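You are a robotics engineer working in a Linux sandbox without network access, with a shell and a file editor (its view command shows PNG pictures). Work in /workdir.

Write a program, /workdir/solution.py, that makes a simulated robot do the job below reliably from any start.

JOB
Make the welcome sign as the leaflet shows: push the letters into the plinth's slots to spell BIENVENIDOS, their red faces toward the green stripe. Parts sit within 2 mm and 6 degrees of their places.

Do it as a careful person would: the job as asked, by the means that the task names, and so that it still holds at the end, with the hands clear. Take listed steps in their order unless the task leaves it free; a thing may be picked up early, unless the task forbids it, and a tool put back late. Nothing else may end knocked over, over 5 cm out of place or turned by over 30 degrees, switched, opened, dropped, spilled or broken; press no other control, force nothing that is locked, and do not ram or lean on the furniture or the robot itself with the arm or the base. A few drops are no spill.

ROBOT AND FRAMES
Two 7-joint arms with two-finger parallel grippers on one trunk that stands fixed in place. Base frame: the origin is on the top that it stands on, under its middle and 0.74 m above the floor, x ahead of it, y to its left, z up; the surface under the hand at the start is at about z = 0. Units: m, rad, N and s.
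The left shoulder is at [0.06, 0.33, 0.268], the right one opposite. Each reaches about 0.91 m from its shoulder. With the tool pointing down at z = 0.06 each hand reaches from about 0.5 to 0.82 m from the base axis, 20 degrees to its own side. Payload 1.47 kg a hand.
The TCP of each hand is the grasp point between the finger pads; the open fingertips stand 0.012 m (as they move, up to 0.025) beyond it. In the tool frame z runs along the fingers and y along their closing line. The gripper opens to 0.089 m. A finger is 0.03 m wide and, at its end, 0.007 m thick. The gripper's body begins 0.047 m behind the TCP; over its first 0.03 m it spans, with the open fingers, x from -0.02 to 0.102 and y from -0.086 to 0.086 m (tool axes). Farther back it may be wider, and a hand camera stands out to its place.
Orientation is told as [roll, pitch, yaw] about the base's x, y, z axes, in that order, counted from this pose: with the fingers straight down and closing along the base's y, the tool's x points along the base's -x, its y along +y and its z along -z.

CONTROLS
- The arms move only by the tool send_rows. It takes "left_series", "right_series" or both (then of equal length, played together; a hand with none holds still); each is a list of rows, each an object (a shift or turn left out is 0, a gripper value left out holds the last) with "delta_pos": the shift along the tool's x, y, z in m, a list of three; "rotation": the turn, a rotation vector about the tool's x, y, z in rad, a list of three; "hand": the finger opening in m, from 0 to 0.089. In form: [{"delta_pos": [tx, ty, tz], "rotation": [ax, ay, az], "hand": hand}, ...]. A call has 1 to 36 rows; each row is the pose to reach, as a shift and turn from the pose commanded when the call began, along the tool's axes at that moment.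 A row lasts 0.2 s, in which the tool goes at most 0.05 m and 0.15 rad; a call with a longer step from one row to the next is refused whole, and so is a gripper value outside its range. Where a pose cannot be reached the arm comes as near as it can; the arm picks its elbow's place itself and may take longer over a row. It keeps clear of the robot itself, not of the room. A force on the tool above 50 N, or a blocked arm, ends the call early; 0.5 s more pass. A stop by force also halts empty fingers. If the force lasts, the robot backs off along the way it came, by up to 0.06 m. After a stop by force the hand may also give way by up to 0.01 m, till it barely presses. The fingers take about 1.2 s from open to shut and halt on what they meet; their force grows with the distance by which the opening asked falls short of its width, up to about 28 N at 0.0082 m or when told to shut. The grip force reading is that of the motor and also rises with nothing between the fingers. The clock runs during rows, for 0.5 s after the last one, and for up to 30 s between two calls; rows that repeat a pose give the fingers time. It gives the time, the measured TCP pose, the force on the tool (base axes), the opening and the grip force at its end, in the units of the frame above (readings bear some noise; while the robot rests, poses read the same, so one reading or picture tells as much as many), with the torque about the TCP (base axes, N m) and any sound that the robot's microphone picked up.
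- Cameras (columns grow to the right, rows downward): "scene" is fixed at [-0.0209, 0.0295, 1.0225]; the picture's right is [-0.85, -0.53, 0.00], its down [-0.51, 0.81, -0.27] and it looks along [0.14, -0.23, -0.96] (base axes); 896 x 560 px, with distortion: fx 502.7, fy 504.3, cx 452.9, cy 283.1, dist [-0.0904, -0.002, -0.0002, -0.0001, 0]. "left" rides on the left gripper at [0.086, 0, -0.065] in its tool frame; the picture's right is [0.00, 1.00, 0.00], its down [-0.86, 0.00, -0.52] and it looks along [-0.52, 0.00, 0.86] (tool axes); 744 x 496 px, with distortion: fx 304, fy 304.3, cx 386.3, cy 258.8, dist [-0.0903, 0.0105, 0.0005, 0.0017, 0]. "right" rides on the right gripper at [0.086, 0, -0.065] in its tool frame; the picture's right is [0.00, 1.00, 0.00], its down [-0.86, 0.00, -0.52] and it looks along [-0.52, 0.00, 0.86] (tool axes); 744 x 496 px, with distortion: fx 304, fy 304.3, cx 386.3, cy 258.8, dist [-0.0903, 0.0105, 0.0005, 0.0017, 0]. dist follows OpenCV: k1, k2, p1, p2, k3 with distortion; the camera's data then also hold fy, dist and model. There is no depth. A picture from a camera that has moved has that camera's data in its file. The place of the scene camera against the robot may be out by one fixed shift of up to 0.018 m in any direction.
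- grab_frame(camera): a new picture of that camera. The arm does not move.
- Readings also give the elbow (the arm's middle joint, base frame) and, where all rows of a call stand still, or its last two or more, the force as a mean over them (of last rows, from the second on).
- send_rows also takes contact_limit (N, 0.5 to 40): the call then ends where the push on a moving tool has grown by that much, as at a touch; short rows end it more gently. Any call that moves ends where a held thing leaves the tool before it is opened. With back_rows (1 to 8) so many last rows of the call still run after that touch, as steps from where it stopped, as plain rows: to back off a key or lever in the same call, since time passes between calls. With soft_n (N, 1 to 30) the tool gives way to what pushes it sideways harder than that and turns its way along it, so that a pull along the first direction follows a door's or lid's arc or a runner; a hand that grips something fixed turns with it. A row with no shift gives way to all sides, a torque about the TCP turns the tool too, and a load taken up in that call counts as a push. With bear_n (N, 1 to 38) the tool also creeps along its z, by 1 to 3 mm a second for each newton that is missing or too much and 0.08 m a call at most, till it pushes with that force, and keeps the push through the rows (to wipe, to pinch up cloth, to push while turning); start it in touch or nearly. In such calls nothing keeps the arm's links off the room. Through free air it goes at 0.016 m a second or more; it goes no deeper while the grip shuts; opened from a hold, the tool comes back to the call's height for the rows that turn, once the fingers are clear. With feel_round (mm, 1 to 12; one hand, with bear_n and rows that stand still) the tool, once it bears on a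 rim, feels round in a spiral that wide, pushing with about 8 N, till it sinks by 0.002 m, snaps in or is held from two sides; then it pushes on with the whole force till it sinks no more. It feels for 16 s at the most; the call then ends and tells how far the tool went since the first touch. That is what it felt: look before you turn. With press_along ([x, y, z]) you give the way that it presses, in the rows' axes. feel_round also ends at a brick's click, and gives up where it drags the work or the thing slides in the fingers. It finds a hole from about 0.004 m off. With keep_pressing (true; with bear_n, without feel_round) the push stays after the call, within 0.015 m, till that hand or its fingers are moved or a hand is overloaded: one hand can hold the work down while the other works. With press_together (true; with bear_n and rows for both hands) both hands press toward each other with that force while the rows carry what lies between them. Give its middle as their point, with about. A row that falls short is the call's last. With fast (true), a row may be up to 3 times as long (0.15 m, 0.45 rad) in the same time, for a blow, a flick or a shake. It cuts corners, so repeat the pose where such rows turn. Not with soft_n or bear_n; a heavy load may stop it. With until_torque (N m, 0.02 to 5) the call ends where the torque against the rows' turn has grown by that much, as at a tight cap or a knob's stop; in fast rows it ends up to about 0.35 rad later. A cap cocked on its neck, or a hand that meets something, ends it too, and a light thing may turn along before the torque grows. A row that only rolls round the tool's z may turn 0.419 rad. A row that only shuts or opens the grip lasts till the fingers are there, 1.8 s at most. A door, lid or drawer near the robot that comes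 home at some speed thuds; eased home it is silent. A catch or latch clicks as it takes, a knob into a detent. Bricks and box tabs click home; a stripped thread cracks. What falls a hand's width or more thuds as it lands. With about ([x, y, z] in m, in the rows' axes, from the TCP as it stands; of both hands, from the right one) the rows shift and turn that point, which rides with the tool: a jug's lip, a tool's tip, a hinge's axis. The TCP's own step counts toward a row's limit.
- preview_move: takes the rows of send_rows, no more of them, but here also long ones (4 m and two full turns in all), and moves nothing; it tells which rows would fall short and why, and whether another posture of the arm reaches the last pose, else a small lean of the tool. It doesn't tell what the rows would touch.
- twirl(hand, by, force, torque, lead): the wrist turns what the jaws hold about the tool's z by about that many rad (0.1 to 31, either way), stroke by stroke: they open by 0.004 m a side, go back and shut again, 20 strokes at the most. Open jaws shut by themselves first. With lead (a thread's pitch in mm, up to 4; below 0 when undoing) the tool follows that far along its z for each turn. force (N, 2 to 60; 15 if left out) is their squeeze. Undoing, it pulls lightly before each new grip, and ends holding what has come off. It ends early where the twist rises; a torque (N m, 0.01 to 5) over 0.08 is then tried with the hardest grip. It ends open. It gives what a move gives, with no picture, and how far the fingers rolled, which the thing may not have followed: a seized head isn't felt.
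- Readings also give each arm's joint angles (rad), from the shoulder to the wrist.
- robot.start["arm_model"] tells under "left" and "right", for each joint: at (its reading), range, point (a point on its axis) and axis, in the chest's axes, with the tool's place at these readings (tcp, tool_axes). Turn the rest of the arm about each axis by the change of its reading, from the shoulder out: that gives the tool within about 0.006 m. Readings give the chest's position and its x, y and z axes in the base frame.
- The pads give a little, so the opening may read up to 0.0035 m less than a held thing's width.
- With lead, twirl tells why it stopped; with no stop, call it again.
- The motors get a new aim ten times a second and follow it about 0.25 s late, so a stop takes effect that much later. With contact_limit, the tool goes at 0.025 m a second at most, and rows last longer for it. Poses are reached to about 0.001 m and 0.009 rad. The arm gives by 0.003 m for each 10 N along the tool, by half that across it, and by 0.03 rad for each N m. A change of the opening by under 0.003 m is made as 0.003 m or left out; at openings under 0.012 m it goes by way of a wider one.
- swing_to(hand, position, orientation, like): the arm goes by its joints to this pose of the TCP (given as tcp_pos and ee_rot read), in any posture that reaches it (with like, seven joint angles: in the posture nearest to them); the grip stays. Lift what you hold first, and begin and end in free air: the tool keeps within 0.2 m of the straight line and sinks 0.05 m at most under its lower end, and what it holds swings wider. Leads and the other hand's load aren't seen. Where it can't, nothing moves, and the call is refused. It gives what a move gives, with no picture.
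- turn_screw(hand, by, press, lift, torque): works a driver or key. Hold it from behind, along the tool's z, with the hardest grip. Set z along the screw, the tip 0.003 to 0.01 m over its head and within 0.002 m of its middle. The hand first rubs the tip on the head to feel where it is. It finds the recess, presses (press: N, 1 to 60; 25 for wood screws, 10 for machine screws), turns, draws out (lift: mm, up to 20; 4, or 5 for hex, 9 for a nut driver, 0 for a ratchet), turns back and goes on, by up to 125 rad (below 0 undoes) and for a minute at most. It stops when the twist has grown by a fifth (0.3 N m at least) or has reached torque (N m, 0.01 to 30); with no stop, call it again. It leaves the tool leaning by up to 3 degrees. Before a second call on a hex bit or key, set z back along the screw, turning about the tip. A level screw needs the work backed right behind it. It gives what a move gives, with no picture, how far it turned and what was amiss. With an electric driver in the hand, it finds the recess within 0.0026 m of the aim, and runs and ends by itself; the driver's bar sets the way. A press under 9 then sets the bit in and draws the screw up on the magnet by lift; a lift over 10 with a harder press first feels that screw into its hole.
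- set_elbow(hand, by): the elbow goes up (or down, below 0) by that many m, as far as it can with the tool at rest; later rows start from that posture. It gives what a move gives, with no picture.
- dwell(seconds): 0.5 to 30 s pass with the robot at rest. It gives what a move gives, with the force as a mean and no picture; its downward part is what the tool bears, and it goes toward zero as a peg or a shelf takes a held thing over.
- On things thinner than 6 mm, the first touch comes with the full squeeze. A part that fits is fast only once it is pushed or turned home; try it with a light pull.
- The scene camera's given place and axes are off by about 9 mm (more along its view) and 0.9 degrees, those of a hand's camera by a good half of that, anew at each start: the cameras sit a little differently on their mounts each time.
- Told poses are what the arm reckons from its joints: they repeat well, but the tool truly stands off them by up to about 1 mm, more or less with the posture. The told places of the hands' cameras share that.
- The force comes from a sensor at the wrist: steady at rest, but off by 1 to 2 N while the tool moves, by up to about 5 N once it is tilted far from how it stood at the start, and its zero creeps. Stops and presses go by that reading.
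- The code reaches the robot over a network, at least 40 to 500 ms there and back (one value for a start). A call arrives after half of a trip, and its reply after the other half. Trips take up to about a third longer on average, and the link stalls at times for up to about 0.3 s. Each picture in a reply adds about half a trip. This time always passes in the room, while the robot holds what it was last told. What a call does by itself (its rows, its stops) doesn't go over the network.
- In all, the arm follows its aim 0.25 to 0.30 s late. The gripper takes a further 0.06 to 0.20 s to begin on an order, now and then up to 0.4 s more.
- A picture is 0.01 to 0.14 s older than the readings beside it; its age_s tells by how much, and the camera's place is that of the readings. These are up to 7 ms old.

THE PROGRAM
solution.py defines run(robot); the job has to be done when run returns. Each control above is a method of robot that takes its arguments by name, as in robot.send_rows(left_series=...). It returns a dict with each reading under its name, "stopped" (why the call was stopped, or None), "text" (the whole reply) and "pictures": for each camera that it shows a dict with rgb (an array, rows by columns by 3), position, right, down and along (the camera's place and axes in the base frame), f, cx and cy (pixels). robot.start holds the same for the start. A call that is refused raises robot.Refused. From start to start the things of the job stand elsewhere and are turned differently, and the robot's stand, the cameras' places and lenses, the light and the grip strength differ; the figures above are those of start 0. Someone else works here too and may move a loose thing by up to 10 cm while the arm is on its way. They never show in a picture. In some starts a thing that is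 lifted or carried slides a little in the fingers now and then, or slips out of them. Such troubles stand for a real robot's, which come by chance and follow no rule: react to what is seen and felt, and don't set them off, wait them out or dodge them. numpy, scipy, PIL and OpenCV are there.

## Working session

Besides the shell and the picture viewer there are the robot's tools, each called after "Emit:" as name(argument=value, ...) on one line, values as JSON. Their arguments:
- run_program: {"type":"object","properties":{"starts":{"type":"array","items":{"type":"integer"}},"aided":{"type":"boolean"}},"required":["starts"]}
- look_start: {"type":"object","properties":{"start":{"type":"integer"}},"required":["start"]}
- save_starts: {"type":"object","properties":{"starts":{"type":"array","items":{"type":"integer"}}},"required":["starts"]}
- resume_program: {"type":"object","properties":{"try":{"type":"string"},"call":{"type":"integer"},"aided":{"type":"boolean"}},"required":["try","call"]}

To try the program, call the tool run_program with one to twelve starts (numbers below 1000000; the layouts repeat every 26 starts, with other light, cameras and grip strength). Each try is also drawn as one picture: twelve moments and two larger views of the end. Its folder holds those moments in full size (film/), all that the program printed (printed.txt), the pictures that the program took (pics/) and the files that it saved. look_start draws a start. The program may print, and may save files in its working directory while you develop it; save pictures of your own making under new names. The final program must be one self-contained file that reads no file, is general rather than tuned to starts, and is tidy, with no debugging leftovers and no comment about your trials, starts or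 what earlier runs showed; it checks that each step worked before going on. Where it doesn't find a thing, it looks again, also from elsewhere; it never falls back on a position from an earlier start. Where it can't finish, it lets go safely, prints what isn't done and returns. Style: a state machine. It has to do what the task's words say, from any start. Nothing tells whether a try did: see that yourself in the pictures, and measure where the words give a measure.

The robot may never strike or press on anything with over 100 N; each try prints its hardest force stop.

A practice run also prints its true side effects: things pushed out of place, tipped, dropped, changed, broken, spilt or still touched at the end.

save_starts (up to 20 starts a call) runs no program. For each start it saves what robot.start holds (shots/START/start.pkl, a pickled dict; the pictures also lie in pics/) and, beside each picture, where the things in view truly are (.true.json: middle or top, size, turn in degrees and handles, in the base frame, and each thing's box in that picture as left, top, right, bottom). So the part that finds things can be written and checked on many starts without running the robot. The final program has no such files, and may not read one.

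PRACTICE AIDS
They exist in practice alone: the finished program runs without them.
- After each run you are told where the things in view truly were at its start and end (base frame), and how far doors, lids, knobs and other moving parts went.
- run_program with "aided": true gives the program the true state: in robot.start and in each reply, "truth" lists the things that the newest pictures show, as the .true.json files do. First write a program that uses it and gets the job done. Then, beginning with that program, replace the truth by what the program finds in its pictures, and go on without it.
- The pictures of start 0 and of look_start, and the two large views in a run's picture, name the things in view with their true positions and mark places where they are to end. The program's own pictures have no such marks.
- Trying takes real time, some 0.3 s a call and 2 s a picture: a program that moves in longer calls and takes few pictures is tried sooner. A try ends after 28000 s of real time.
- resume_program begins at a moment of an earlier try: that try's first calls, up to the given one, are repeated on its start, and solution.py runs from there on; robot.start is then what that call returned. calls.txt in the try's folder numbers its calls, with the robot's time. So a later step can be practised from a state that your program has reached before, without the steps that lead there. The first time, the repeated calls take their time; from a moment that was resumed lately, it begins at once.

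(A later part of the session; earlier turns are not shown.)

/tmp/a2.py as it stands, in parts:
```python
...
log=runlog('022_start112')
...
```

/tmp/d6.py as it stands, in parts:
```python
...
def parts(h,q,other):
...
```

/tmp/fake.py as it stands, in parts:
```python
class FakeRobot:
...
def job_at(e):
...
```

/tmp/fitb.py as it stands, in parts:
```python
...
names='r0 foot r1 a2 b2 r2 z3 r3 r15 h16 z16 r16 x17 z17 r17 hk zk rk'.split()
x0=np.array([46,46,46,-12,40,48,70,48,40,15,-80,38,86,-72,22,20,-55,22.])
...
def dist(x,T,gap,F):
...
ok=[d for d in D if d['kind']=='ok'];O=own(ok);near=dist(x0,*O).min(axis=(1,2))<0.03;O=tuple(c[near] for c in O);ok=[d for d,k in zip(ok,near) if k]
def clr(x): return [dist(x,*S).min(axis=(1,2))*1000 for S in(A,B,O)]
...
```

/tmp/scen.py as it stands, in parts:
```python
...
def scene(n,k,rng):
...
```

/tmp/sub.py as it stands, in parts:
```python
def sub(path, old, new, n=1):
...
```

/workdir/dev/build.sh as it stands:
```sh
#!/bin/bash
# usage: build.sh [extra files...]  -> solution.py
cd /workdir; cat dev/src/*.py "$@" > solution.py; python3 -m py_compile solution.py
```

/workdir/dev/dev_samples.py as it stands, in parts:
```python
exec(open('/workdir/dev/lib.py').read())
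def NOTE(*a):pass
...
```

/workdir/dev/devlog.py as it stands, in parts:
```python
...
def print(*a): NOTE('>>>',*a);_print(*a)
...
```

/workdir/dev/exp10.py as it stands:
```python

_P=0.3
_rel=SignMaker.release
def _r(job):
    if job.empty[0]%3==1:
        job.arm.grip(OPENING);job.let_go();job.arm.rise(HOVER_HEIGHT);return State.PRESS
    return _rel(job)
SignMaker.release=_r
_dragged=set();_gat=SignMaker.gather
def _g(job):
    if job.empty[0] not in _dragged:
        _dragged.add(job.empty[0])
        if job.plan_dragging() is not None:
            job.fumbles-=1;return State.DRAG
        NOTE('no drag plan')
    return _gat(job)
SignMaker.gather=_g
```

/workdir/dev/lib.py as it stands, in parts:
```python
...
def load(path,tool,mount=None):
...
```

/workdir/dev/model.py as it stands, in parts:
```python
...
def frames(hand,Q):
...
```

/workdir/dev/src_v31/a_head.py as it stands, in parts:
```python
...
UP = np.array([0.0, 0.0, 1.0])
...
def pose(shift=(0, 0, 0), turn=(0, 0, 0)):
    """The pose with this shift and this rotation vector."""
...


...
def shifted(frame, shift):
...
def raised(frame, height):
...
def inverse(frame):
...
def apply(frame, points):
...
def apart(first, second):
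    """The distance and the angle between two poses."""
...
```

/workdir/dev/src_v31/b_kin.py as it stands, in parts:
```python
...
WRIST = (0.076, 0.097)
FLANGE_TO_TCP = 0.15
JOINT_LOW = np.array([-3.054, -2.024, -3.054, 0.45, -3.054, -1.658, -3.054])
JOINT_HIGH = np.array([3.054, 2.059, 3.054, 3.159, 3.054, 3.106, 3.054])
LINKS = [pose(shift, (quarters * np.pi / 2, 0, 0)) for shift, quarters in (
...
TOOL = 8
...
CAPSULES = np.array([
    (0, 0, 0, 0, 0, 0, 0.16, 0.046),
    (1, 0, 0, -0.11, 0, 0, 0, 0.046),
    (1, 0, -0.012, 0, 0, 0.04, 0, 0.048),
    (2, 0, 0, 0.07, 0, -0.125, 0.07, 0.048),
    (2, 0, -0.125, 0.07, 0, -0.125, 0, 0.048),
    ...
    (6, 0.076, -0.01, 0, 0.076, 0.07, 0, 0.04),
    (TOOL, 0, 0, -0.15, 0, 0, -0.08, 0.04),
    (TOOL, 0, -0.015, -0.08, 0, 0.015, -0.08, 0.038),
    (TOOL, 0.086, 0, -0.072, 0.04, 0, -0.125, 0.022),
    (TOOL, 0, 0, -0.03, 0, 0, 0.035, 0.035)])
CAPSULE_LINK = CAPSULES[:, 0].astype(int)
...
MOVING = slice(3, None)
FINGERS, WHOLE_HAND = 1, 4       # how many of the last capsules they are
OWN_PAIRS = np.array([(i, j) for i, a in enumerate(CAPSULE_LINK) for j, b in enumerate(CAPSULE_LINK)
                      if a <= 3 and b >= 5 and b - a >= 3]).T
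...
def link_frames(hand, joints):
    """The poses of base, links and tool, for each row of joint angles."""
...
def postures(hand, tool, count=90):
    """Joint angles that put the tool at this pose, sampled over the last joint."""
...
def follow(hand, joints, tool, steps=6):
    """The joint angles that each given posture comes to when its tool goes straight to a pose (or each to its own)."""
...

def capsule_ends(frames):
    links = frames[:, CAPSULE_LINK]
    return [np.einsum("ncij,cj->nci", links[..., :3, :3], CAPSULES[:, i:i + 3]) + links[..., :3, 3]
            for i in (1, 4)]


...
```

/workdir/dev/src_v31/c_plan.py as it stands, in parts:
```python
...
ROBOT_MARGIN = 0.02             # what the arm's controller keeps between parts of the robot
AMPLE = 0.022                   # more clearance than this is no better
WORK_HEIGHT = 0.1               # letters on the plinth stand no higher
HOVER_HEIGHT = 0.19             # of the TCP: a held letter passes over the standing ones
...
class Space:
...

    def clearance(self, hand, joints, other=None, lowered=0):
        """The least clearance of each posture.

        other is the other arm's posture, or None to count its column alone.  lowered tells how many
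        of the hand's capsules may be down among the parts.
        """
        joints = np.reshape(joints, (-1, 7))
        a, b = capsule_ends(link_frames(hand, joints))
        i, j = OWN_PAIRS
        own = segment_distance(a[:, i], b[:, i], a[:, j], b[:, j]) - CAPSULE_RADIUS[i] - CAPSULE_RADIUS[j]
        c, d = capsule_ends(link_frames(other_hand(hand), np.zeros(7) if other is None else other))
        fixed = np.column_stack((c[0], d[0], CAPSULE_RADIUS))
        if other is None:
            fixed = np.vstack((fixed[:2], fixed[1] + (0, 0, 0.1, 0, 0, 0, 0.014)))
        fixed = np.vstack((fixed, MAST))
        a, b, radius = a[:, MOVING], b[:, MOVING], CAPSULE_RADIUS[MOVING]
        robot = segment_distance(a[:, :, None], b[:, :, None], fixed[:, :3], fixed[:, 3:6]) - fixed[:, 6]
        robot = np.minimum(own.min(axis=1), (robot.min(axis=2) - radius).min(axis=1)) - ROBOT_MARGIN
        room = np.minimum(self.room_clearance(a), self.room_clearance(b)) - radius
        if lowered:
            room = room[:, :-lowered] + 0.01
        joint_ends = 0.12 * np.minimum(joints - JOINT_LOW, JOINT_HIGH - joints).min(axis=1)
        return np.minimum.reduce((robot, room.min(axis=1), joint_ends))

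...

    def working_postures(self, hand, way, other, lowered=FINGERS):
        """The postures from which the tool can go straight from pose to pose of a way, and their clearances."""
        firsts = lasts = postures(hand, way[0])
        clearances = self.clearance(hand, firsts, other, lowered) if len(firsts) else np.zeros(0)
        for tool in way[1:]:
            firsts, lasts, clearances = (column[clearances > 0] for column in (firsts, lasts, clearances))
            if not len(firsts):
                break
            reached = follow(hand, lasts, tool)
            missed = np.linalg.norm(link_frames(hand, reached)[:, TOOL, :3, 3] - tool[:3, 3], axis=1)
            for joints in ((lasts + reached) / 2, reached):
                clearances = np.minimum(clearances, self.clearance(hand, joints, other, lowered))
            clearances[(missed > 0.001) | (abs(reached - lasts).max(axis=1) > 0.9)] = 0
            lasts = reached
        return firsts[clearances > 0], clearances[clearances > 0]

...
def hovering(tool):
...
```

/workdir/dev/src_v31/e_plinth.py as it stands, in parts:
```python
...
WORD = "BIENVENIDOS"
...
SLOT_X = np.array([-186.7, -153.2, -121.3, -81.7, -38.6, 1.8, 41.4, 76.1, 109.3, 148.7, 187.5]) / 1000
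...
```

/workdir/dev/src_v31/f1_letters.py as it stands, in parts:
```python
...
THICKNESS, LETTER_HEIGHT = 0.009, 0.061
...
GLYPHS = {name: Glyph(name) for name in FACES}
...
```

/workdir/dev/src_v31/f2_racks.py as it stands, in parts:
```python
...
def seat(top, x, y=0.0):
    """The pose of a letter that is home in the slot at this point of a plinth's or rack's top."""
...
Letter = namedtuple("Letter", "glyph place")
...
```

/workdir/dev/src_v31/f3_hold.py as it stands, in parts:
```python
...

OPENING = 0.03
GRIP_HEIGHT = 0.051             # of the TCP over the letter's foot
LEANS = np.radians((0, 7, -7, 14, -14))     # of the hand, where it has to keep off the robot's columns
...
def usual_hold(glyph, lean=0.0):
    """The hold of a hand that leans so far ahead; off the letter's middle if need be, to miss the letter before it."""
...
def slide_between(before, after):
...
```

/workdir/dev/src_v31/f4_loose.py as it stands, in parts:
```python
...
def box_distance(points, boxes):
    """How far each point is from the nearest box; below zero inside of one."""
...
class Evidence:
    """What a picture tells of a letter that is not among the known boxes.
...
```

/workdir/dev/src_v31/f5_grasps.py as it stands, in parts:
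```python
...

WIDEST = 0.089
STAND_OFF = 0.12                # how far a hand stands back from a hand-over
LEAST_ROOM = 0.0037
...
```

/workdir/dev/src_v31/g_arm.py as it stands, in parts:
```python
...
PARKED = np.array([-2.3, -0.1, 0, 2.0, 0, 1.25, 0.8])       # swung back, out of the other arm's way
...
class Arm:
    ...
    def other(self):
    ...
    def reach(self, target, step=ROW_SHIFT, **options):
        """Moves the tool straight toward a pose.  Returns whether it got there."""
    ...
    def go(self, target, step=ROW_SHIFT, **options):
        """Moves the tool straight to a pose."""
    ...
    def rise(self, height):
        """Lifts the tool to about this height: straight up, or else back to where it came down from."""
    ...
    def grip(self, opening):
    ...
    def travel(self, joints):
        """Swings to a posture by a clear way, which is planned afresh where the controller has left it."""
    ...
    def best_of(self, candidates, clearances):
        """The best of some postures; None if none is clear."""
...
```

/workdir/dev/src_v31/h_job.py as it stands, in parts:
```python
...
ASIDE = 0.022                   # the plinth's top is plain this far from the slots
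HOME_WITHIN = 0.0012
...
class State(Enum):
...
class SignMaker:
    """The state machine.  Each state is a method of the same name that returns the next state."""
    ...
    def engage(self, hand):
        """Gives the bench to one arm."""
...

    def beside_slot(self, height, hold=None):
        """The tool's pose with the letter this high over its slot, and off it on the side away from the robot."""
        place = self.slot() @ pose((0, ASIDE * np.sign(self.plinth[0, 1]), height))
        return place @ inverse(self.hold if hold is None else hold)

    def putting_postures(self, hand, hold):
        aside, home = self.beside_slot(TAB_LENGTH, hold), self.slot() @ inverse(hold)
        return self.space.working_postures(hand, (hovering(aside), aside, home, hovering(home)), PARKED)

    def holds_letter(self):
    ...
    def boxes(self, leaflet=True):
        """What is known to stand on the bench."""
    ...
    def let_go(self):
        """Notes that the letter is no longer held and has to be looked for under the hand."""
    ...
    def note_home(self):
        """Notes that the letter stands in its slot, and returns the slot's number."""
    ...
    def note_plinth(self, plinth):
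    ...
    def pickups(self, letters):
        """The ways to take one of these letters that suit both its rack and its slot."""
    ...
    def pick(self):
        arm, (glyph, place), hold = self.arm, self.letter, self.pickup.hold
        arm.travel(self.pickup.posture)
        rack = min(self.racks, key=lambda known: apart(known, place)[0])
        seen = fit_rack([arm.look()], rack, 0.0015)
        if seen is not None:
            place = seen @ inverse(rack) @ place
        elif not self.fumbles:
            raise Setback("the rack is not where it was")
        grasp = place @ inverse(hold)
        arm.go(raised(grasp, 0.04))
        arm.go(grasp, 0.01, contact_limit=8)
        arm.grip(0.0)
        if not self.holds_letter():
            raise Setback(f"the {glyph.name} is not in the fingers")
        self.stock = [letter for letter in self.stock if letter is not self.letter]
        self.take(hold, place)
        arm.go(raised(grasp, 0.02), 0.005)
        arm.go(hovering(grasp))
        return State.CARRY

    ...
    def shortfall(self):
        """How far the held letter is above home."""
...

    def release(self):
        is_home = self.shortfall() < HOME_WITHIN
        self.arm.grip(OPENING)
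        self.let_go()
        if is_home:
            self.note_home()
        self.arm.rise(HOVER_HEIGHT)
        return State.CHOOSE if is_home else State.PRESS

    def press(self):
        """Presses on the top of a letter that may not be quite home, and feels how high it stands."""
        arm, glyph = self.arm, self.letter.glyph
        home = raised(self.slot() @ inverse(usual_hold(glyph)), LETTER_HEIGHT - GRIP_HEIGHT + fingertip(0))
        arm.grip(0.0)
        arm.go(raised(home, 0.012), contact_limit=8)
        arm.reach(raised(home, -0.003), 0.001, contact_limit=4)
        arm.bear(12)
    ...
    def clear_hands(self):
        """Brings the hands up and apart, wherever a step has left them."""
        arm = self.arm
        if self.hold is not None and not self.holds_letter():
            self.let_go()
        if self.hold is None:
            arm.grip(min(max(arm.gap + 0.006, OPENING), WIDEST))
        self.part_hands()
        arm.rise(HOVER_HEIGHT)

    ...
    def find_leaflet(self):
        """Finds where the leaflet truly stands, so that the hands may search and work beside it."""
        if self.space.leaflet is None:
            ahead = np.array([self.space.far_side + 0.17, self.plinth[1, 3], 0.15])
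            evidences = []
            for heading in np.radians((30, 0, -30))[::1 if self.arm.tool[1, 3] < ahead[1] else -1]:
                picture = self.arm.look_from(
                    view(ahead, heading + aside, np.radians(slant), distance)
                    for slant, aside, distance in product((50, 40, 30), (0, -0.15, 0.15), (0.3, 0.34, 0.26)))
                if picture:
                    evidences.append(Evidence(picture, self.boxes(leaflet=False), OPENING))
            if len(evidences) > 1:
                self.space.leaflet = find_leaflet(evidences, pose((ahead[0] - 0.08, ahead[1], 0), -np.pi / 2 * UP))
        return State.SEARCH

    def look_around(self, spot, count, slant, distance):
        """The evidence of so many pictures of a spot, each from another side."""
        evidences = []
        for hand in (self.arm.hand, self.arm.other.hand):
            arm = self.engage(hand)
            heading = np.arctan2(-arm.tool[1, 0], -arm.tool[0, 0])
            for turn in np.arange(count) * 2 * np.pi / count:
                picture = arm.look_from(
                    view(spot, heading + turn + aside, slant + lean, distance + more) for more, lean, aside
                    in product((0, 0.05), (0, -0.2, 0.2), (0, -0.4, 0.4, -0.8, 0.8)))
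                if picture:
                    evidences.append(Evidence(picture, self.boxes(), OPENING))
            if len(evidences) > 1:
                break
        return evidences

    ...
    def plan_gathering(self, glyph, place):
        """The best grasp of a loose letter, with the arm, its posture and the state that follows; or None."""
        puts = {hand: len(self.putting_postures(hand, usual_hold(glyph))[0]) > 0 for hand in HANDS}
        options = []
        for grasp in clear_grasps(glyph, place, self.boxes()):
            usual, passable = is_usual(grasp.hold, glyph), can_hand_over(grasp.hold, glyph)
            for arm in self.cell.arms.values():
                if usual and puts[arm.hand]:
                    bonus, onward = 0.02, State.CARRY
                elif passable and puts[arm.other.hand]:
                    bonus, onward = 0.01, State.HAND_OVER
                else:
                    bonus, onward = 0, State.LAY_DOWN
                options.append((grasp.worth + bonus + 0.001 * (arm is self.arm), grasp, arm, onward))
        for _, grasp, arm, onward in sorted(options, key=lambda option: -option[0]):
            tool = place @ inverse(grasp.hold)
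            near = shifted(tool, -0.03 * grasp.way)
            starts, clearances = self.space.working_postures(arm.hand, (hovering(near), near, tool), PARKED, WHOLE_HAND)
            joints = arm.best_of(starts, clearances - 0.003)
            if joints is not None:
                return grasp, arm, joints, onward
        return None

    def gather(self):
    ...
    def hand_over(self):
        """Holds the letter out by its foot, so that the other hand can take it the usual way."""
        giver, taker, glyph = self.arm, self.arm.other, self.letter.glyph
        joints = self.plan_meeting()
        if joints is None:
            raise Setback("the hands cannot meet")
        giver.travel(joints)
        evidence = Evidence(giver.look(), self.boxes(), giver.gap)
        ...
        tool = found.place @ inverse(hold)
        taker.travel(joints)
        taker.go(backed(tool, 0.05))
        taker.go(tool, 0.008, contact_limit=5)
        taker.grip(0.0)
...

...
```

```bash
cd /workdir; cp -r dev/src dev/src_v31; cat > /tmp/fitb4.py <<'EOF'
__name__='x';exec(open('/tmp/fitb.py').read())
def hand_caps(x,gap):
    v=dict(zip(names,x/1000));o=np.ones(len(gap))
    C=[(0,0,-0.15,0,0,-0.08,v['r15']),(0,-v['h16'],v['z16'],0,v['h16'],v['z16'],v['r16']),(v['x17'],0,v['z17'],0.04,0,-0.125,v['r17']),
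       (0,-v['hk']-gap*0.38,v['zk'],0,v['hk']+gap*0.38,v['zk'],v['rk'])]
    return np.array([[c*o for c in cap] for cap in C]).transpose(2,0,1)
for ch in (dict(r0=53,foot=53,r1=50,r2=50,hk=33,zk=-52,rk=15,r17=18),dict(r0=54,foot=54,r1=52,r2=52,hk=33,zk=-52,rk=15,r17=18),dict(r0=54,foot=54,r1=52,r2=52,hk=33,zk=-52,rk=15,r17=18,r15=44,h16=13),dict(r0=54,foot=54,r1=51,r2=51,hk=33,zk=-52,rk=15,r17=18,r15=43,h16=14)):
    x=x0.copy()
    for k,v in ch.items(): x[names.index(k)]=v
    print(ch);a,b,o=clr(x);print('  probe',np.percentile(a,[0,5,25,50,75,90,95]).round(1),'meet',np.percentile(b,[0,10,25,50,75,90,100]).round(1),'ok',np.percentile(o,[0,0.5,1,2,5,10]).round(1))
a,b,o=clr(x)
seen=set()
for k in np.argsort(o)[:60]:
    d=ok[k]
    if (d['run'],d['n']//25) in seen: continue
    seen.add((d['run'],d['n']//25));M=dist(x,*[c[k:k+1] for c in O])[0];print(d['run'],d['n'],d['ctl'][:5],round(o[k],1),np.unravel_index(M.argmin(),M.shape)[0].item(),np.unravel_index(M.argmin(),M.shape)[1].item(),(O[0][k][:3,3]*1000).round(),round(d['gap']*1000),d['q'].round(1).tolist())
EOF
python3 /tmp/fitb4.py
```

```text
{'r0': 53, 'foot': 53, 'r1': 50, 'r2': 50, 'hk': 33, 'zk': -52, 'rk': 15, 'r17': 18}
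  probe [-15.5  -7.7  -2.4   1.9   5.8  10.1  12.9] meet [-9.6 -1.7  1.   1.5  8.8 10.8 15.8] ok [-10.6  -4.7  -4.3  -2.6   0.8   5.7]
{'r0': 54, 'foot': 54, 'r1': 52, 'r2': 52, 'hk': 33, 'zk': -52, 'rk': 15, 'r17': 18}
  probe [-15.7  -8.9  -3.7   0.5   4.5   8.4  11.6] meet [-11.6  -3.7  -1.   -0.5   6.8   8.8  13.8] ok [-12.6  -6.7  -6.2  -4.6  -1.2   3.7]
{'r0': 54, 'foot': 54, 'r1': 52, 'r2': 52, 'hk': 33, 'zk': -52, 'rk': 15, 'r17': 18, 'r15': 44, 'h16': 13}
  probe [-15.7  -8.8  -3.4   0.6   4.2   7.4   9.8] meet [-9.7 -4.   0.4  1.2  6.7  9.5 11.1] ok [-10.6  -6.7  -6.   -4.6   0.3   3.8]
{'r0': 54, 'foot': 54, 'r1': 51, 'r2': 51, 'hk': 33, 'zk': -52, 'rk': 15, 'r17': 18, 'r15': 43, 'h16': 14}
  probe [-15.5  -8.6  -3.2   1.1   4.6   8.   10.5] meet [-9.7 -2.9  0.9  1.5  7.5 10.2 12.1] ok [-10.6  -5.7  -5.   -3.6   0.6   4.7]
018_start15 131 send_ -10.6 1 3 [ 181. -357.  179.] 9 [1.4, 1.2, -2.5, 2.9, -2.5, -1.4, 0.1]
028_start1 334 send_ -7.9 3 3 [ 173. -260.  198.] 30 [2.0, -1.5, -0.7, 2.8, 2.5, -1.5, -0.2]
022_start112 1703 send_ -7.3 3 3 [179. 301. 248.] 51 [-0.3, -1.3, 0.1, 2.8, 0.3, 1.8, 0.9]
027_start149 321 send_ -7.3 3 3 [ 189. -324.  187.] 30 [1.5, -1.3, -0.7, 2.8, 2.5, -1.4, -0.1]
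023_start130 1325 send_ -6.3 3 4 [ 120. -191.  190.] 32 [-1.2, 0.7, 2.7, 2.7, 2.8, -1.1, 1.9]
023_start130 1324 send_ -6.2 3 4 [ 120. -191.  191.] 32 [-1.2, 0.7, 2.7, 2.7, 2.8, -1.1, 1.9]
022_start112 1463 send_ -5.8 3 2 [ 131. -428.  187.] 36 [-1.2, -0.4, -0.4, 2.7, -2.9, -1.1, -2.4]
028_start5 956 send_ -5.7 3 3 [186. 287. 203.] 36 [1.8, -1.3, -0.7, 2.7, 2.6, -1.5, -0.0]
028_start5 515 send_ -5.7 3 3 [186. 287. 204.] 36 [1.8, -1.3, -0.7, 2.7, 2.6, -1.5, -0.0]
022_start112 565 send_ -5.5 3 3 [ 170. -372.  231.] 36 [-0.9, -1.5, 0.3, 2.9, 0.3, 1.8, 0.6]
022_start112 1823 send_ -5.5 3 2 [ 132. -420.  196.] 30 [-1.5, -1.2, -0.1, 2.9, 0.2, 1.7, 0.8]
028_start5 908 send_ -5.2 3 2 [160. 249. 198.] 36 [0.6, -1.5, 0.4, 3.0, 0.1, 1.6, -1.7]
028_start5 1348 send_ -4.9 3 2 [160. 249. 197.] 36 [0.6, -1.5, 0.4, 3.0, 0.1, 1.6, -1.6]
028_start5 1088 send_ -4.9 3 2 [160. 249. 198.] 36 [0.6, -1.5, 0.4, 3.0, 0.1, 1.6, -1.6]
022_start112 1504 send_ -4.9 1 3 [ 167. -371.  212.] 30 [-1.0, -1.3, 0.1, 2.9, 0.3, 1.8, 0.5]
028_start5 1437 send_ -4.6 3 2 [160. 249. 198.] 36 [0.6, -1.5, 0.4, 3.0, 0.1, 1.6, -1.7]
028_start5 1009 send_ -4.5 3 3 [187. 286. 204.] 36 [1.8, -1.2, -0.7, 2.7, 2.6, -1.4, -0.0]
022_start112 1485 send_ -4.1 3 3 [ 182. -314.  247.] 36 [0.1, -1.4, 0.2, 2.8, 0.0, 1.7, -1.4]
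027_start148 308 send_ -4.0 3 3 [ 189. -317.  188.] 30 [1.4, -0.8, -0.6, 2.8, 2.6, -1.3, -0.3]
028_start5 1266 swing -3.9 3 3 [186. 282. 215.] 30 [2.0, -1.2, -0.6, 2.8, 2.5, -1.5, -2.9]
022_start112 1405 swing -3.4 3 3 [ 158. -380.  260.] 30 [-0.5, -1.5, -0.1, 2.8, 0.0, 1.8, 2.1]
028_start18 404 send_ -3.3 3 3 [ 189. -317.  187.] 30 [1.4, -0.8, -0.6, 2.8, 2.6, -1.3, -0.3]
028_start5 769 send_ -3.2 3 3 [193. 306. 198.] 30 [1.3, -1.2, -0.7, 2.7, 2.7, -1.3, -0.8]
028_start5 786 swing -3.1 3 3 [177. 264. 215.] 30 [1.7, -0.9, -0.5, 2.7, 2.7, -1.3, -1.0]
028_start5 1295 swing -2.9 3 4 [187. 261. 215.] 30 [-0.1, -1.4, 0.3, 2.9, 0.3, 1.7, 1.8]
028_start5 605 send_ -2.8 3 3 [177. 265. 215.] 30 [1.6, -0.9, -0.5, 2.7, 2.7, -1.3, -1.1]
028_start5 1054 send_ -2.7 3 2 [159. 248. 198.] 30 [0.6, -1.5, 0.4, 3.0, 0.1, 1.6, -1.8]
028_start5 1157 send_ -2.7 3 3 [177. 265. 215.] 30 [1.7, -0.9, -0.6, 2.7, 2.7, -1.3, -1.1]
028_start5 1350 send_ -2.6 3 2 [160. 249. 197.] 30 [0.6, -1.5, 0.4, 3.0, 0.1, 1.6, -1.6]
028_start5 583 swing -2.6 3 3 [193. 305. 198.] 30 [1.3, -1.2, -0.7, 2.7, 2.7, -1.3, -0.8]
028_start5 837 swing -2.6 3 3 [177. 264. 215.] 30 [1.8, -1.0, -0.6, 2.7, 2.7, -1.3, -1.0]
028_start1 318 send_ -2.6 3 3 [ 148. -223.  215.] 30 [2.2, -1.0, -0.6, 2.7, 2.7, -1.3, -0.8]
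028_start5 1135 send_ -2.4 3 3 [193. 306. 198.] 30 [1.3, -1.2, -0.7, 2.7, 2.7, -1.3, -0.8]
```

```bash
cd /workdir/dev; grep -n "OPENING" src/*.py | grep -v "^src/h_job" ; grep -n "working_postures\|\.clearance(" src/h_job.py src/g_arm.py | cut -c1-170; cat > /tmp/ed1.py <<'EOF'
exec(open('/tmp/sub.py').read())
B='b_kin.py'
sub(B,"""    (0, 0, 0, 0, 0, 0, 0.16, 0.046),
    (1, 0, 0, -0.11, 0, 0, 0, 0.046),
    (1, 0, -0.012, 0, 0, 0.04, 0, 0.048),""","""    (0, 0, 0, 0, 0, 0, 0.16, 0.054),
    (1, 0, 0, -0.11, 0, 0, 0, 0.052),
    (1, 0, -0.012, 0, 0, 0.04, 0, 0.052),""")
sub(B,"""    (TOOL, 0, 0, -0.15, 0, 0, -0.08, 0.04),
    (TOOL, 0, -0.015, -0.08, 0, 0.015, -0.08, 0.038),
    (TOOL, 0.086, 0, -0.072, 0.04, 0, -0.125, 0.022),
""","""    (TOOL, 0, 0, -0.15, 0, 0, -0.08, 0.044),
    (TOOL, 0, -0.013, -0.08, 0, 0.013, -0.08, 0.038),
    (TOOL, 0.086, 0, -0.072, 0.04, 0, -0.125, 0.02),
    (TOOL, 0, -0.033, -0.052, 0, 0.033, -0.052, 0.015),
""")
sub(B,"FINGERS, WHOLE_HAND = 1, 4       # how many of the last capsules they are\n",
"""FINGERS, WHOLE_HAND = 1, 5      # how many of the last capsules they are
KNUCKLES, SPLAY = -2, 0.38      # their capsule, which grows at each end by this share of the finger opening
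""")
sub(B,"FLANGE_TO_TCP = 0.15\n","FLANGE_TO_TCP = 0.15\nOPENING, NARROW_OPENING, WIDEST = 0.03, 0.016, 0.089\n")
sub('f3_hold.py',"OPENING = 0.03\n","")
sub('f5_grasps.py',"WIDEST = 0.089\n","")
sub(B,"""def capsule_ends(frames):
    links = frames[:, CAPSULE_LINK]
    return [np.einsum("ncij,cj->nci", links[..., :3, :3], CAPSULES[:, i:i + 3]) + links[..., :3, 3]
            for i in (1, 4)]
""","""def capsule_ends(frames, gap=OPENING):
    links, firsts, seconds = frames[:, CAPSULE_LINK], CAPSULES[:, 1:4].copy(), CAPSULES[:, 4:7].copy()
    firsts[KNUCKLES, 1] -= SPLAY * gap
    seconds[KNUCKLES, 1] += SPLAY * gap
    return [np.einsum("ncij,cj->nci", links[..., :3, :3], ends) + links[..., :3, 3] for ends in (firsts, seconds)]
""")
C='c_plan.py'
sub(C,"def clearance(self, hand, joints, other=None, lowered=0):","def clearance(self, hand, joints, other=None, lowered=0, gap=OPENING):")
sub(C,"of the hand's capsules may be down among the parts.\n","of the hand's capsules may be down among the parts.  gap is the finger opening.\n")
sub(C,"a, b = capsule_ends(link_frames(hand, joints))","a, b = capsule_ends(link_frames(hand, joints), gap)")
sub(C,"def working_postures(self, hand, way, other, lowered=FINGERS):","def working_postures(self, hand, way, other, lowered=FINGERS, gap=OPENING):")
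sub(C,"self.clearance(hand, firsts, other, lowered) if","self.clearance(hand, firsts, other, lowered, gap) if")
sub(C,"self.clearance(hand, joints, other, lowered))","self.clearance(hand, joints, other, lowered, gap))")
H='h_job.py'
sub(H,"""        return self.space.working_postures(hand, (hovering(aside), aside, home, hovering(home)), PARKED)
""","""        return self.space.working_postures(hand, (hovering(aside), aside, home), PARKED, gap=THICKNESS)
""")
EOF
cat > /tmp/feas.py <<'EOF'
exec(open('/workdir/dev/lib.py').read());exec(open('/tmp/fake.py').read())
def NOTE(*a): pass
LY=pickle.load(open('/tmp/layouts.pkl','rb'))
for k in map(int,sys.argv[1:]):
    d=LY[k];j=SignMaker(FakeRobot());j.note_plinth(d['plinth']);j.racks=d['racks'];j.stock=[Letter(GLYPHS[g],p) for g,p in d['stock']]
    row=[]
    for slot in range(11):
        j.empty=list(range(slot,11));letters=[l for l in j.stock if l.glyph.name==WORD[slot]]
        O=sorted(j.pickups(letters),key=lambda p:-p.merit)
        if not O: row.append(WORD[slot]+':NONE');continue
        o=O[0];put=j.putting_postures(o.hand,o.hold)[1].max();g=o.letter.place@inverse(o.hold)
        pk=j.space.working_postures(o.hand,(hovering(g),g),PARKED,WHOLE_HAND)[1].max()
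        row.append(f"{WORD[slot]}:{len(O)}{o.hand[0]}{round(slide_between(usual_hold(o.letter.glyph),o.hold)[2]*57.3):+d}/{pk*1000:.0f}/{put*1000:.0f}")
        j.stock=[l for l in j.stock if l is not o.letter]
    print('L%d'%k,*row,flush=True)
EOF
python3 /tmp/feas.py 18 19 0 15; python3 /tmp/ed1.py; echo after; python3 /tmp/feas.py 18 19 0 15 24 13 6 2
```

```text
src/f3_hold.py:6:OPENING = 0.03
src/f5_grasps.py:122:    taker = hull_points(gripper_boxes(inverse(usual_hold(glyph)), OPENING))
src/h_job.py:111:        return self.space.working_postures(hand, (hovering(aside), aside, home, hovering(home)), PARKED)
src/h_job.py:247:                picks, pick_room = self.space.working_postures(arm.hand, (hovering(grasp), grasp), PARKED, WHOLE_HAND)
src/h_job.py:496:            starts, clearances = self.space.working_postures(arm.hand, (hovering(near), near, tool), PARKED, WHOLE_HAND)
src/h_job.py:531:                   and len(self.space.working_postures(arm.hand, (hovering(tool), tool), PARKED, WHOLE_HAND)[0])]
src/h_job.py:536:                    starts, clearances = self.space.working_postures(arm.hand, way, PARKED, WHOLE_HAND)
src/h_job.py:573:        starts, clearances = self.space.working_postures(hand, (backed(tool, STAND_OFF), tool), None)
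src/h_job.py:574:        return starts, np.minimum(clearances, self.space.clearance(hand, starts, giver)) if len(starts) else clearances
src/h_job.py:580:            starts, clearances = self.space.working_postures(self.arm.hand, (tool, backed(tool, STAND_OFF)), PARKED, 0)
src/h_job.py:620:            starts, clearances = self.space.working_postures(arm.hand, way, PARKED, WHOLE_HAND)
src/g_arm.py:158:        return self.best_of(candidates, self.cell.space.clearance(self.hand, candidates, other) - 0.004)
L18 B:5r+7/52/38 I:11r+7/38/38 E:15r+0/41/40 N:13r-7/41/39 V:5r+14/12/26 E:5r+0/60/37 N:3r+7/24/23 I:4r+0/29/11 D:5r-7/39/8 O:5r+14/47/13 S:3r-7/17/13
L19 B:5r+0/59/40 I:15r+0/49/40 E:15r+0/58/40 N:14r+0/49/40 V:7r+7/27/38 E:5r+0/61/40 N:4r+0/22/40 I:5r+0/45/38 D:5r+0/51/34 O:5r-7/49/21 S:5r+0/28/5
L0 B:5r+0/58/40 I:15r+0/49/40 E:15r+0/58/40 N:14r+0/58/40 V:7r+7/28/38 E:5r+0/60/40 N:4r+0/22/40 I:5r+0/45/40 D:5r+0/51/33 O:5r+7/58/14 S:5r+7/17/10
L15 B:5r+0/59/27 I:10r+0/44/17 E:10r+14/69/21 N:12r+0/22/22 V:7r+14/26/26 E:5r+7/54/38 N:10r+0/41/40 I:10r+0/41/40 D:5r+14/46/26 O:10r+0/53/40 S:10r+0/28/40
after
L18 B:5r+7/52/35 I:11r+7/31/35 E:15r+0/41/36 N:13r-7/41/35 V:5l+14/8/28 E:5r+0/60/36 N:3r+7/18/23 I:4r+0/26/13 D:5r+0/48/5 O:5r+14/47/10 S:3r+0/7/18
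L19 B:5r+0/59/36 I:15r+0/49/36 E:15r+0/58/36 N:14r+0/49/36 V:6r+7/20/35 E:5r+0/61/36 N:4r+7/27/35 I:5r+0/45/36 D:5r+0/51/35 O:8r-7/49/23 S:6r+0/30/5
L0 B:5r+0/58/36 I:15r+0/49/36 E:15r+0/58/36 N:14r+0/58/36 V:6r+7/20/35 E:5r+0/60/36 N:4r+7/27/35 I:5r+0/45/36 D:5r+0/51/36 O:7r+7/58/16 S:5r+7/19/11
L15 B:5r+0/59/31 I:11r+0/44/19 E:12r+0/61/17 N:12r+0/41/25 V:6r+14/19/28 E:10l+0/58/36 N:4r+7/26/35 I:10r+0/41/36 D:5r+14/46/28 O:10r+0/53/36 S:10r+0/30/36
L24 B:5r+0/59/36 I:15r+0/41/36 E:15r+0/58/36 N:14r+0/49/36 V:6r+7/20/35 E:5r+0/61/36 N:4r+7/26/35 I:5r+0/45/29 D:5r+0/51/20 O:6r+7/58/15 S:5r+7/19/27
L13 B:5r+0/59/36 I:15r+0/41/36 E:15r+0/61/36 N:14r+0/44/36 V:6r+7/20/35 E:10l+0/57/36 N:4r+7/26/35 I:5r+0/45/35 D:5r+0/51/28 O:7r+7/58/31 S:5r+7/19/35
L6 B:5r+0/59/36 I:15r+0/47/36 E:15r+0/58/36 N:14r+0/49/36 V:6r+0/10/36 E:5r-7/67/35 N:4r+7/27/35 I:5r+0/45/36 D:5r+0/51/36 O:7r+7/58/28 S:6r+7/19/35
L2 B:5r+7/52/35 I:10r+0/48/36 E:10r+0/61/36 N:10r+0/58/36 V:6r+7/20/35 E:9r+0/58/36 N:4r+7/27/35 I:5r+0/45/36 D:5r+14/46/28 O:10r+0/53/36 S:10r+0/30/36
```

```bash
cd /workdir/dev; cat > /tmp/ed2.py <<'EOF'
exec(open('/tmp/sub.py').read())
H='h_job.py'
sub(H,"""    def release(self):
        is_home = self.shortfall() < HOME_WITHIN
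        self.arm.grip(OPENING)
        self.let_go()
        if is_home:
            self.note_home()
        self.arm.rise(HOVER_HEIGHT)
        return State.CHOOSE if is_home else State.PRESS
""","""    def release(self):
        \"\"\"Lets go.  Close to a column of the robot, the fingers open only a little and the hand edges away from it.\"\"\"
        arm, is_home = self.arm, self.shortfall() < HOME_WITHIN
        way_up = np.vstack((arm.joints, follow(arm.hand, arm.joints, hovering(arm.tool))))
        cramped = self.space.clearance(arm.hand, way_up, arm.other.joints, FINGERS).min() < ROOMY
        arm.grip(NARROW_OPENING if cramped else OPENING)
        self.let_go()
        if is_home:
            self.note_home()
        if cramped:
            arm.reach(shifted(arm.aim, 0.0015 * self.outward()), contact_limit=4)
            if arm.reach(raised(arm.aim, WORK_HEIGHT + 0.035 - arm.aim[2, 3]), 0.01, contact_limit=8):
                arm.reach(shifted(arm.aim, ASIDE * self.outward()), contact_limit=8)
        arm.rise(HOVER_HEIGHT)
        return State.CHOOSE if is_home else State.PRESS
""")
sub(H,"""    def beside_slot(self, height, hold=None):
        \"\"\"The tool's pose with the letter this high over its slot, and off it on the side away from the robot.\"\"\"
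        place = self.slot() @ pose((0, ASIDE * np.sign(self.plinth[0, 1]), height))
        return place @ inverse(self.hold if hold is None else hold)
""","""    def outward(self):
        \"\"\"The direction across the plinth, away from the robot.\"\"\"
        return self.plinth[:3, 1] * np.sign(self.plinth[0, 1])

    def beside_slot(self, height, hold=None):
        \"\"\"The tool's pose with the letter this high over its slot, and off it on the far side.\"\"\"
        return shifted(self.slot(), ASIDE * self.outward() + height * UP) @ inverse(self.hold if hold is None else hold)
""")
sub('c_plan.py',"AMPLE = 0.022                   # more clearance than this is no better\n","ROOMY = 0.012                   # with less clearance than this, the controller may balk\nAMPLE = 0.022                   # more than this is no better\n")
sub(H,"""        arm.travel(self.pickup.posture)
""","""        arm.travel(self.pickup.posture)
        arm.grip(OPENING)
""")
sub(H,"""        self.note_home()
        arm.rise(HOVER_HEIGHT)
        arm.grip(OPENING)
        return State.CHOOSE
""","""        self.note_home()
        arm.rise(HOVER_HEIGHT)
        return State.CHOOSE
""")
sub(H,"Evidence(picture, self.boxes(leaflet=False), OPENING)","Evidence(picture, self.boxes(leaflet=False), self.arm.gap)")
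sub(H,"Evidence(picture, self.boxes(), OPENING)","Evidence(picture, self.boxes(), arm.gap)")
sub(H,"""        taker.travel(joints)
""","""        taker.travel(joints)
        taker.grip(OPENING)
""")
sub(H,"""            arm.grip(min(max(arm.gap + 0.006, OPENING), WIDEST))
""","""            arm.grip(np.clip(arm.gap + 0.006, NARROW_OPENING, WIDEST).item())
""")
sub(H,"""        for _, grasp, arm, onward in sorted(options, key=lambda option: -option[0]):
            tool = place @ inverse(grasp.hold)
            near = shifted(tool, -0.03 * grasp.way)
            starts, clearances = self.space.working_postures(arm.hand, (hovering(near), near, tool), PARKED, WHOLE_HAND)
            joints = arm.best_of(starts, clearances - 0.003)
            if joints is not None:
                return grasp, arm, joints, onward
        return None
""","""        best, plan = -np.inf, None
        for worth, grasp, arm, onward in sorted(options, key=lambda option: -option[0]):
            tool = place @ inverse(grasp.hold)
            if worth + ROOMY <= best or any(self.is_like(miss, arm, tool) for miss in self.misses):
                continue
            near = shifted(tool, -0.03 * grasp.way)
            starts, clearances = self.space.working_postures(arm.hand, (hovering(near), near, tool), PARKED,
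                                                             WHOLE_HAND, grasp.opening)
            if len(starts) and worth + min(clearances.max(), ROOMY) > best:
                best = worth + min(clearances.max(), ROOMY)
                plan = grasp, arm, arm.best_of(starts, clearances), onward
        return plan
""")
EOF
grep -n "    def reach" -B3 -A14 src/g_arm.py | head -5; sed -n '/def plan_gathering/,/def possible_drags/p' src/h_job.py | head -3; python3 - <<'EOF'
import glob,json,numpy as np
f=sorted(glob.glob('/workdir/shots/*/pics/*scene.true.json'))or sorted(glob.glob('/workdir/shots/*/*true.json'));print(len(f),f[:2])
print(open(f[0]).read()[:400])
EOF
```

```text
75-    def send(self, rows, **options):
76-        return self.cell.call("send_rows", **{f"{self.hand}_series": rows}, **options)
77-
78:    def reach(self, target, step=ROW_SHIFT, **options):
79-        """Moves the tool straight toward a pose.  Returns whether it got there."""
    def plan_gathering(self, glyph, place):
        """The best grasp of a loose letter, with the arm, its posture and the state that follows; or None."""
        puts = {hand: len(self.putting_postures(hand, usual_hold(glyph))[0]) > 0 for hand in HANDS}
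28 ['/workdir/shots/0/pics/000_scene.true.json', '/workdir/shots/1/pics/000_scene.true.json']
{"time_s": 0.0, "things": [{"name": "sign plinth", "centre": [0.244, -0.181, 0.019], "size": [0.445, 0.09, 0.038], "yaw": -106.0, "tilt": 0, "foot_top_z": [0.0, 0.038], "box": [284, 200, 445, 349]}, {"name": "red letter b", "centre": [0.175, -0.52, 0.043], "size": [0.035, 0.009, 0.073], "yaw": -90.0, "tilt": 0, "foot_top_z": [0.007, 0.08], "box": [494, 138, 506, 150]}, {"name": "red letter i", "ce
```

```bash
cd /workdir/dev; python3 - <<'EOF'
s=open('/tmp/ed2.py').read()
s=s.replace("any(self.is_like(miss, arm, tool) for miss in self.misses)","self.was_tried(arm, tool)")
s+='''
sub(H,"""        self.pickup = None                      # how it is to be taken from its rack
""","""        self.pickup = None                      # how it is to be taken from its rack
        self.tried = []                         # the arms and tool poses that have not got it since it came loose
""")
sub(H,"""        self.loose, self.fumbles = False, 0
""","""        self.loose, self.tried, self.fumbles = False, [], 0
""",2)
sub(H,"""    def plan_gathering(self, glyph, place):
""","""    def was_tried(self, arm, tool):
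        return any(arm is other and np.less(apart(tool, before), (0.02, 0.4)).all() for other, before in self.tried)

    def plan_gathering(self, glyph, place):
""")
sub(H,"""        self.engage(arm.hand).travel(joints)
        arm.grip(grasp.opening)
""","""        self.tried.append((arm, tool))
        self.engage(arm.hand).travel(joints)
        arm.grip(grasp.opening)
""")
sub(H,"""                   if box_distance(apply(tool, hand), boxes).min() > LEAST_ROOM
""","""                   if not self.was_tried(arm, tool) and box_distance(apply(tool, hand), boxes).min() > LEAST_ROOM
""")
sub(H,"""        if plan is None:
            print(f"No hand can get at the {glyph.name}.")
""","""        if plan is None and self.tried:
            self.tried = []
            return State.GATHER
        if plan is None:
            print(f"No hand can get at the {glyph.name}.")
""")
sub(H,"""        self.engage(arm.hand).travel(joints)
        arm.grip(0.0)
""","""        self.tried.append((arm, tool))
        self.engage(arm.hand).travel(joints)
        arm.grip(0.0)
""")
sub('g_arm.py',"""        return self.best_of(candidates, self.cell.space.clearance(self.hand, candidates, other) - 0.004)
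""","""        return self.best_of(candidates, space.clearance(self.hand, candidates, other) - 0.004 - space.variety)
""")
sub('g_arm.py',"""        candidates = postures(self.hand, tool)
        candidates = candidates[abs""","""        space, candidates = self.cell.space, postures(self.hand, tool)
        candidates = candidates[abs""")
sub('c_plan.py',"# above zero, the choice between postures is partly left to chance","# above zero, postures are chosen partly by chance and with more caution")
'''
exec(s)
EOF
./final.sh; cat > /tmp/t8.py <<'EOF'
exec(open('/workdir/dev/lib.py').read());exec(open('/tmp/fake.py').read())
for f in sorted(glob.glob('/workdir/shots/*/pics/000_scene.true.json'),key=lambda f:int(f.split('/')[3])):
    t=[t for t in json.load(open(f))['things'] if 'plinth' in t['name']]
    if t:
        P=pose((*t[0]['centre'][:2],0.038),np.radians(t[0]['yaw'])*UP);print(f.split('/')[3],round(min(np.linalg.norm(seat(P,x)[:2,3]-(0.06,-0.33))*1000 for x in np.concatenate((SLOT_X,-SLOT_X)))),end=' | ')
print()
L=pickle.load(open('/workdir/runs/028_start5/log.pkl','rb'))
for n in (454,483):
    j=job_at(L[n-1])
    for k in range(4):
        t=time.time();p=j.plan_gathering(*j.letter)
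        if not p: print(n,None,round(time.time()-t));break
        g,arm,q,on=p;T=j.letter.place@inverse(g.hold);print(n,arm.hand,on.name,round(g.opening*1000),round(g.worth*1000,1),(T[:3,3]*1000).round(),T[:3,2].round(2),T[:3,1].round(2),j.space.working_postures(arm.hand,(hovering(T),T),PARKED,WHOLE_HAND,g.opening)[1].max().round(4),round(time.time()-t));j.tried.append((arm,T))
EOF
python3 /tmp/t8.py
```

```text
unused ['_', '__init__']
undefined ['refusal', 'setback']
2318 lines
0 136 | 1 201 | 2 242 | 3 171 | 4 229 | 5 182 | 6 154 | 7 195 | 8 162 | 9 170 | 10 184 | 12 164 | 13 152 | 14 154 | 15 144 | 16 159 | 17 161 | 18 130 | 19 132 | 20 176 | 21 160 | 22 154 | 23 165 | 24 140 | 25 240 | 26 136 | 27 201 | 28 242 | 
454 left HAND_OVER 46 7.2 [184. 247.  41.] [-0.11 -0.07 -0.99] [-0.84 -0.53  0.13] 0.0279 1
454 right HAND_OVER 46 7.2 [184. 247.  41.] [-0.11 -0.07 -0.99] [-0.84 -0.53  0.13] 0.0283 1
454 left LAY_DOWN 46 4.6 [182. 251.  44.] [-0.25  0.15 -0.96] [ 0.84  0.53 -0.13] 0.0055 1Traceback (most recent call last):
  File "/tmp/t8.py", line 13, in <module>
    g,arm,q,on=p;T=j.letter.place@inverse(g.hold);print(n,arm.hand,on.name,round(g.opening*1000),round(g.worth*1000,1),(T[:3,3]*1000).round(),T[:3,2].round(2),T[:3,1].round(2),j.space.working_postures(arm.hand,(hovering(T),T),PARKED,WHOLE_HAND,g.opening)[1].max().round(4),round(time.time()-t));j.tried.append((arm,T))
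                                                                                                                                                                                ~~~~~~~~~~~~~~~~~~~~~~~~~~~~~~~~~~~~~~~~~~~~~~~~~~~~~~~~~~~~~~~~~~~~~~~~~~~~~~~~~~~~~^^
    return umr_maximum(a, axis, None, out, keepdims, initial, where)
ValueError: zero-size array to reduction operation maximum which has no identity
```

```bash
cd /workdir/dev; sed -i 's/j.space.working_postures(arm.hand,(hovering(T),T),PARKED,WHOLE_HAND,g.opening)\[1\].max().round(4)/j.space.clearance(arm.hand,q,PARKED,WHOLE_HAND,g.opening).round(4)/; s/for n in (454,483)/for n in (483,)/' /tmp/t8.py; python3 /tmp/t8.py | tail -4
python3 - <<'EOF'
s=open('/workdir/dev/exp10.py').read()
s=s.replace("job.fumbles-=1;return State.DRAG","return State.DRAG").replace("job.empty[0]%3==1","job.empty[0]==1")
open('/workdir/dev/exp10.py','w').write(s)
EOF
./build.sh dev/devlog.py dev/exp9.py; cat exp9.py
```

```text
0 136 | 1 201 | 2 242 | 3 171 | 4 229 | 5 182 | 6 154 | 7 195 | 8 162 | 9 170 | 10 184 | 12 164 | 13 152 | 14 154 | 15 144 | 16 159 | 17 161 | 18 130 | 19 132 | 20 176 | 21 160 | 22 154 | 23 165 | 24 140 | 25 240 | 26 136 | 27 201 | 28 242 | 
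483 left LAY_DOWN 46 8.7 [175. 284.  25.] [-0. -0. -1.] [-0.79 -0.61  0.  ] [0.0043] 1
483 None 1
MOST_SETBACKS=8
```

Emit:
run_program(starts=[18,19,24], aided=true)

```text
start 18: the program ran to its end; ended at 680 s after 396 calls; force stops 0; side effects: none; picture: runs/032_start18/film.png
truly, at the start (base frame, m): sign plinth middle [0.194, -0.206, 0.019], turned -92.0 degrees; red letter b middle [0.125, -0.52, 0.043], turned -90.0 degrees; red letter i middle [0.125, 0.21, 0.043], turned -90.0 degrees; red letter e middle [0.185, 0.15, 0.043], turned -90.0 degrees; red letter n middle [0.065, -0.46, 0.043], turned -90.0 degrees; red letter v middle [0.065, 0.21, 0.043], turned -90.0 degrees; red letter e middle [0.185, -0.52, 0.043], turned -90.0 degrees; red letter n middle [0.125, 0.15, 0.043], turned -90.0 degrees; red letter i middle [0.125, -0.46, 0.043], turned -90.0 degrees; red letter d middle [0.065, -0.52, 0.043], turned -90.0 degrees; red letter o middle [0.185, 0.21, 0.043], turned -90.0 degrees; red letter s middle [0.065, 0.15, 0.043], turned -90.0 degrees; leaflet middle [0.385, -0.054, 0.133], turned -94.0 degrees
truly, at the end (base frame, m): sign plinth middle [0.194, -0.206, 0.019], turned -92.0 degrees; red letter b middle [0.202, -0.019, 0.063], turned -92.0 degrees; red letter i middle [0.2, -0.053, 0.063], turned -92.0 degrees; red letter e middle [0.199, -0.085, 0.063], turned -93.0 degrees; red letter n middle [0.192, -0.248, 0.063], turned -93.0 degrees; red letter v middle [0.196, -0.167, 0.063], turned -93.0 degrees; red letter e middle [0.194, -0.208, 0.063], turned -93.0 degrees; red letter n middle [0.197, -0.124, 0.063], turned -93.0 degrees; red letter i middle [0.191, -0.282, 0.063], turned -93.0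 degrees; red letter d middle [0.189, -0.315, 0.063], turned -93.0 degrees; red letter o middle [0.188, -0.354, 0.063], turned -93.0 degrees; red letter s middle [0.186, -0.393, 0.063], turned -93.0 degrees; handle bar middle [0.025, 0.62, 0.018], turned -90.0 degrees; cross divider middle [0.125, 0.595, 0.03], turned -90.0 degrees
The sign is done.
filled 11 calls 396 clock 679.5

start 19: the program ran to its end; ended at 540 s after 344 calls; force stops 0; side effects: none; picture: runs/032_start19/film.png
truly, at the start (base frame, m): sign plinth middle [0.211, -0.135, 0.019], turned -96.0 degrees; red letter b middle [0.175, -0.52, 0.043], turned -90.0 degrees; red letter i middle [0.175, 0.21, 0.043], turned -90.0 degrees; red letter e middle [0.235, 0.15, 0.043], turned -90.0 degrees; red letter n middle [0.115, -0.46, 0.043], turned -90.0 degrees; red letter v middle [0.115, 0.21, 0.043], turned -90.0 degrees; red letter e middle [0.235, -0.52, 0.043], turned -90.0 degrees; red letter n middle [0.175, 0.15, 0.043], turned -90.0 degrees; red letter i middle [0.175, -0.46, 0.043], turned -90.0 degrees; red letter d middle [0.115, -0.52, 0.043], turned -90.0 degrees; red letter o middle [0.235, 0.21, 0.043], turned -90.0 degrees; red letter s middle [0.115, 0.15, 0.043], turned -90.0 degrees; leaflet middle [0.494, -0.095, 0.133], turned -90.0 degrees
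truly, at the end (base frame, m): sign plinth middle [0.211, -0.135, 0.019], turned -96.0 degrees; red letter b middle [0.232, 0.051, 0.063], turned -97.0 degrees; red letter i middle [0.228, 0.017, 0.063], turned -97.0 degrees; red letter e middle [0.225, -0.014, 0.063], turned -97.0 degrees; red letter n middle [0.206, -0.176, 0.063], turned -96.0 degrees; red letter v middle [0.215, -0.097, 0.063], turned -97.0 degrees; red letter e middle [0.211, -0.137, 0.063], turned -97.0 degrees; red letter n middle [0.22, -0.054, 0.063], turned -97.0 degrees; red letter i middle [0.202, -0.211, 0.063], turned -97.0 degrees; red letter d middle [0.198, -0.244, 0.063], turned -97.0 degrees; red letter o middle [0.194, -0.283, 0.063], turned -97.0 degrees; red letter s middle [0.19, -0.322, 0.063], turned -96.0 degrees
The sign is done.
filled 11 calls 344 clock 540.4

start 24: the program ran to its end; ended at 556 s after 342 calls; force stops 0; side effects: none; picture: runs/032_start24/film.png
truly, at the start (base frame, m): sign plinth middle [0.21, -0.197, 0.019], turned -94.0 degrees; red letter b middle [0.175, -0.52, 0.043], turned -90.0 degrees; red letter i middle [0.175, 0.21, 0.043], turned -90.0 degrees; red letter e middle [0.235, 0.15, 0.043], turned -90.0 degrees; red letter n middle [0.115, -0.46, 0.043], turned -90.0 degrees; red letter v middle [0.115, 0.21, 0.043], turned -90.0 degrees; red letter e middle [0.235, -0.52, 0.043], turned -90.0 degrees; red letter n middle [0.175, 0.15, 0.043], turned -90.0 degrees; red letter i middle [0.175, -0.46, 0.043], turned -90.0 degrees; red letter d middle [0.115, -0.52, 0.043], turned -90.0 degrees; red letter o middle [0.235, 0.21, 0.043], turned -90.0 degrees; red letter s middle [0.115, 0.15, 0.043], turned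 -90.0 degrees; leaflet middle [0.486, -0.247, 0.133], turned -83.0 degrees
truly, at the end (base frame, m): sign plinth middle [0.21, -0.196, 0.019], turned -94.0 degrees; red letter b middle [0.224, -0.01, 0.063], turned -94.0 degrees; red letter i middle [0.221, -0.044, 0.063], turned -95.0 degrees; red letter e middle [0.219, -0.076, 0.063], turned -94.0 degrees; red letter v middle [0.213, -0.158, 0.063], turned -94.0 degrees; red letter n middle [0.216, -0.115, 0.063], turned -94.0 degrees; red letter d middle [0.202, -0.305, 0.063], turned -94.0 degrees; red letter o middle [0.199, -0.345, 0.063], turned -94.0 degrees; red letter s middle [0.196, -0.383, 0.063], turned -94.0 degrees
The sign is done.
filled 11 calls 342 clock 555.8
```

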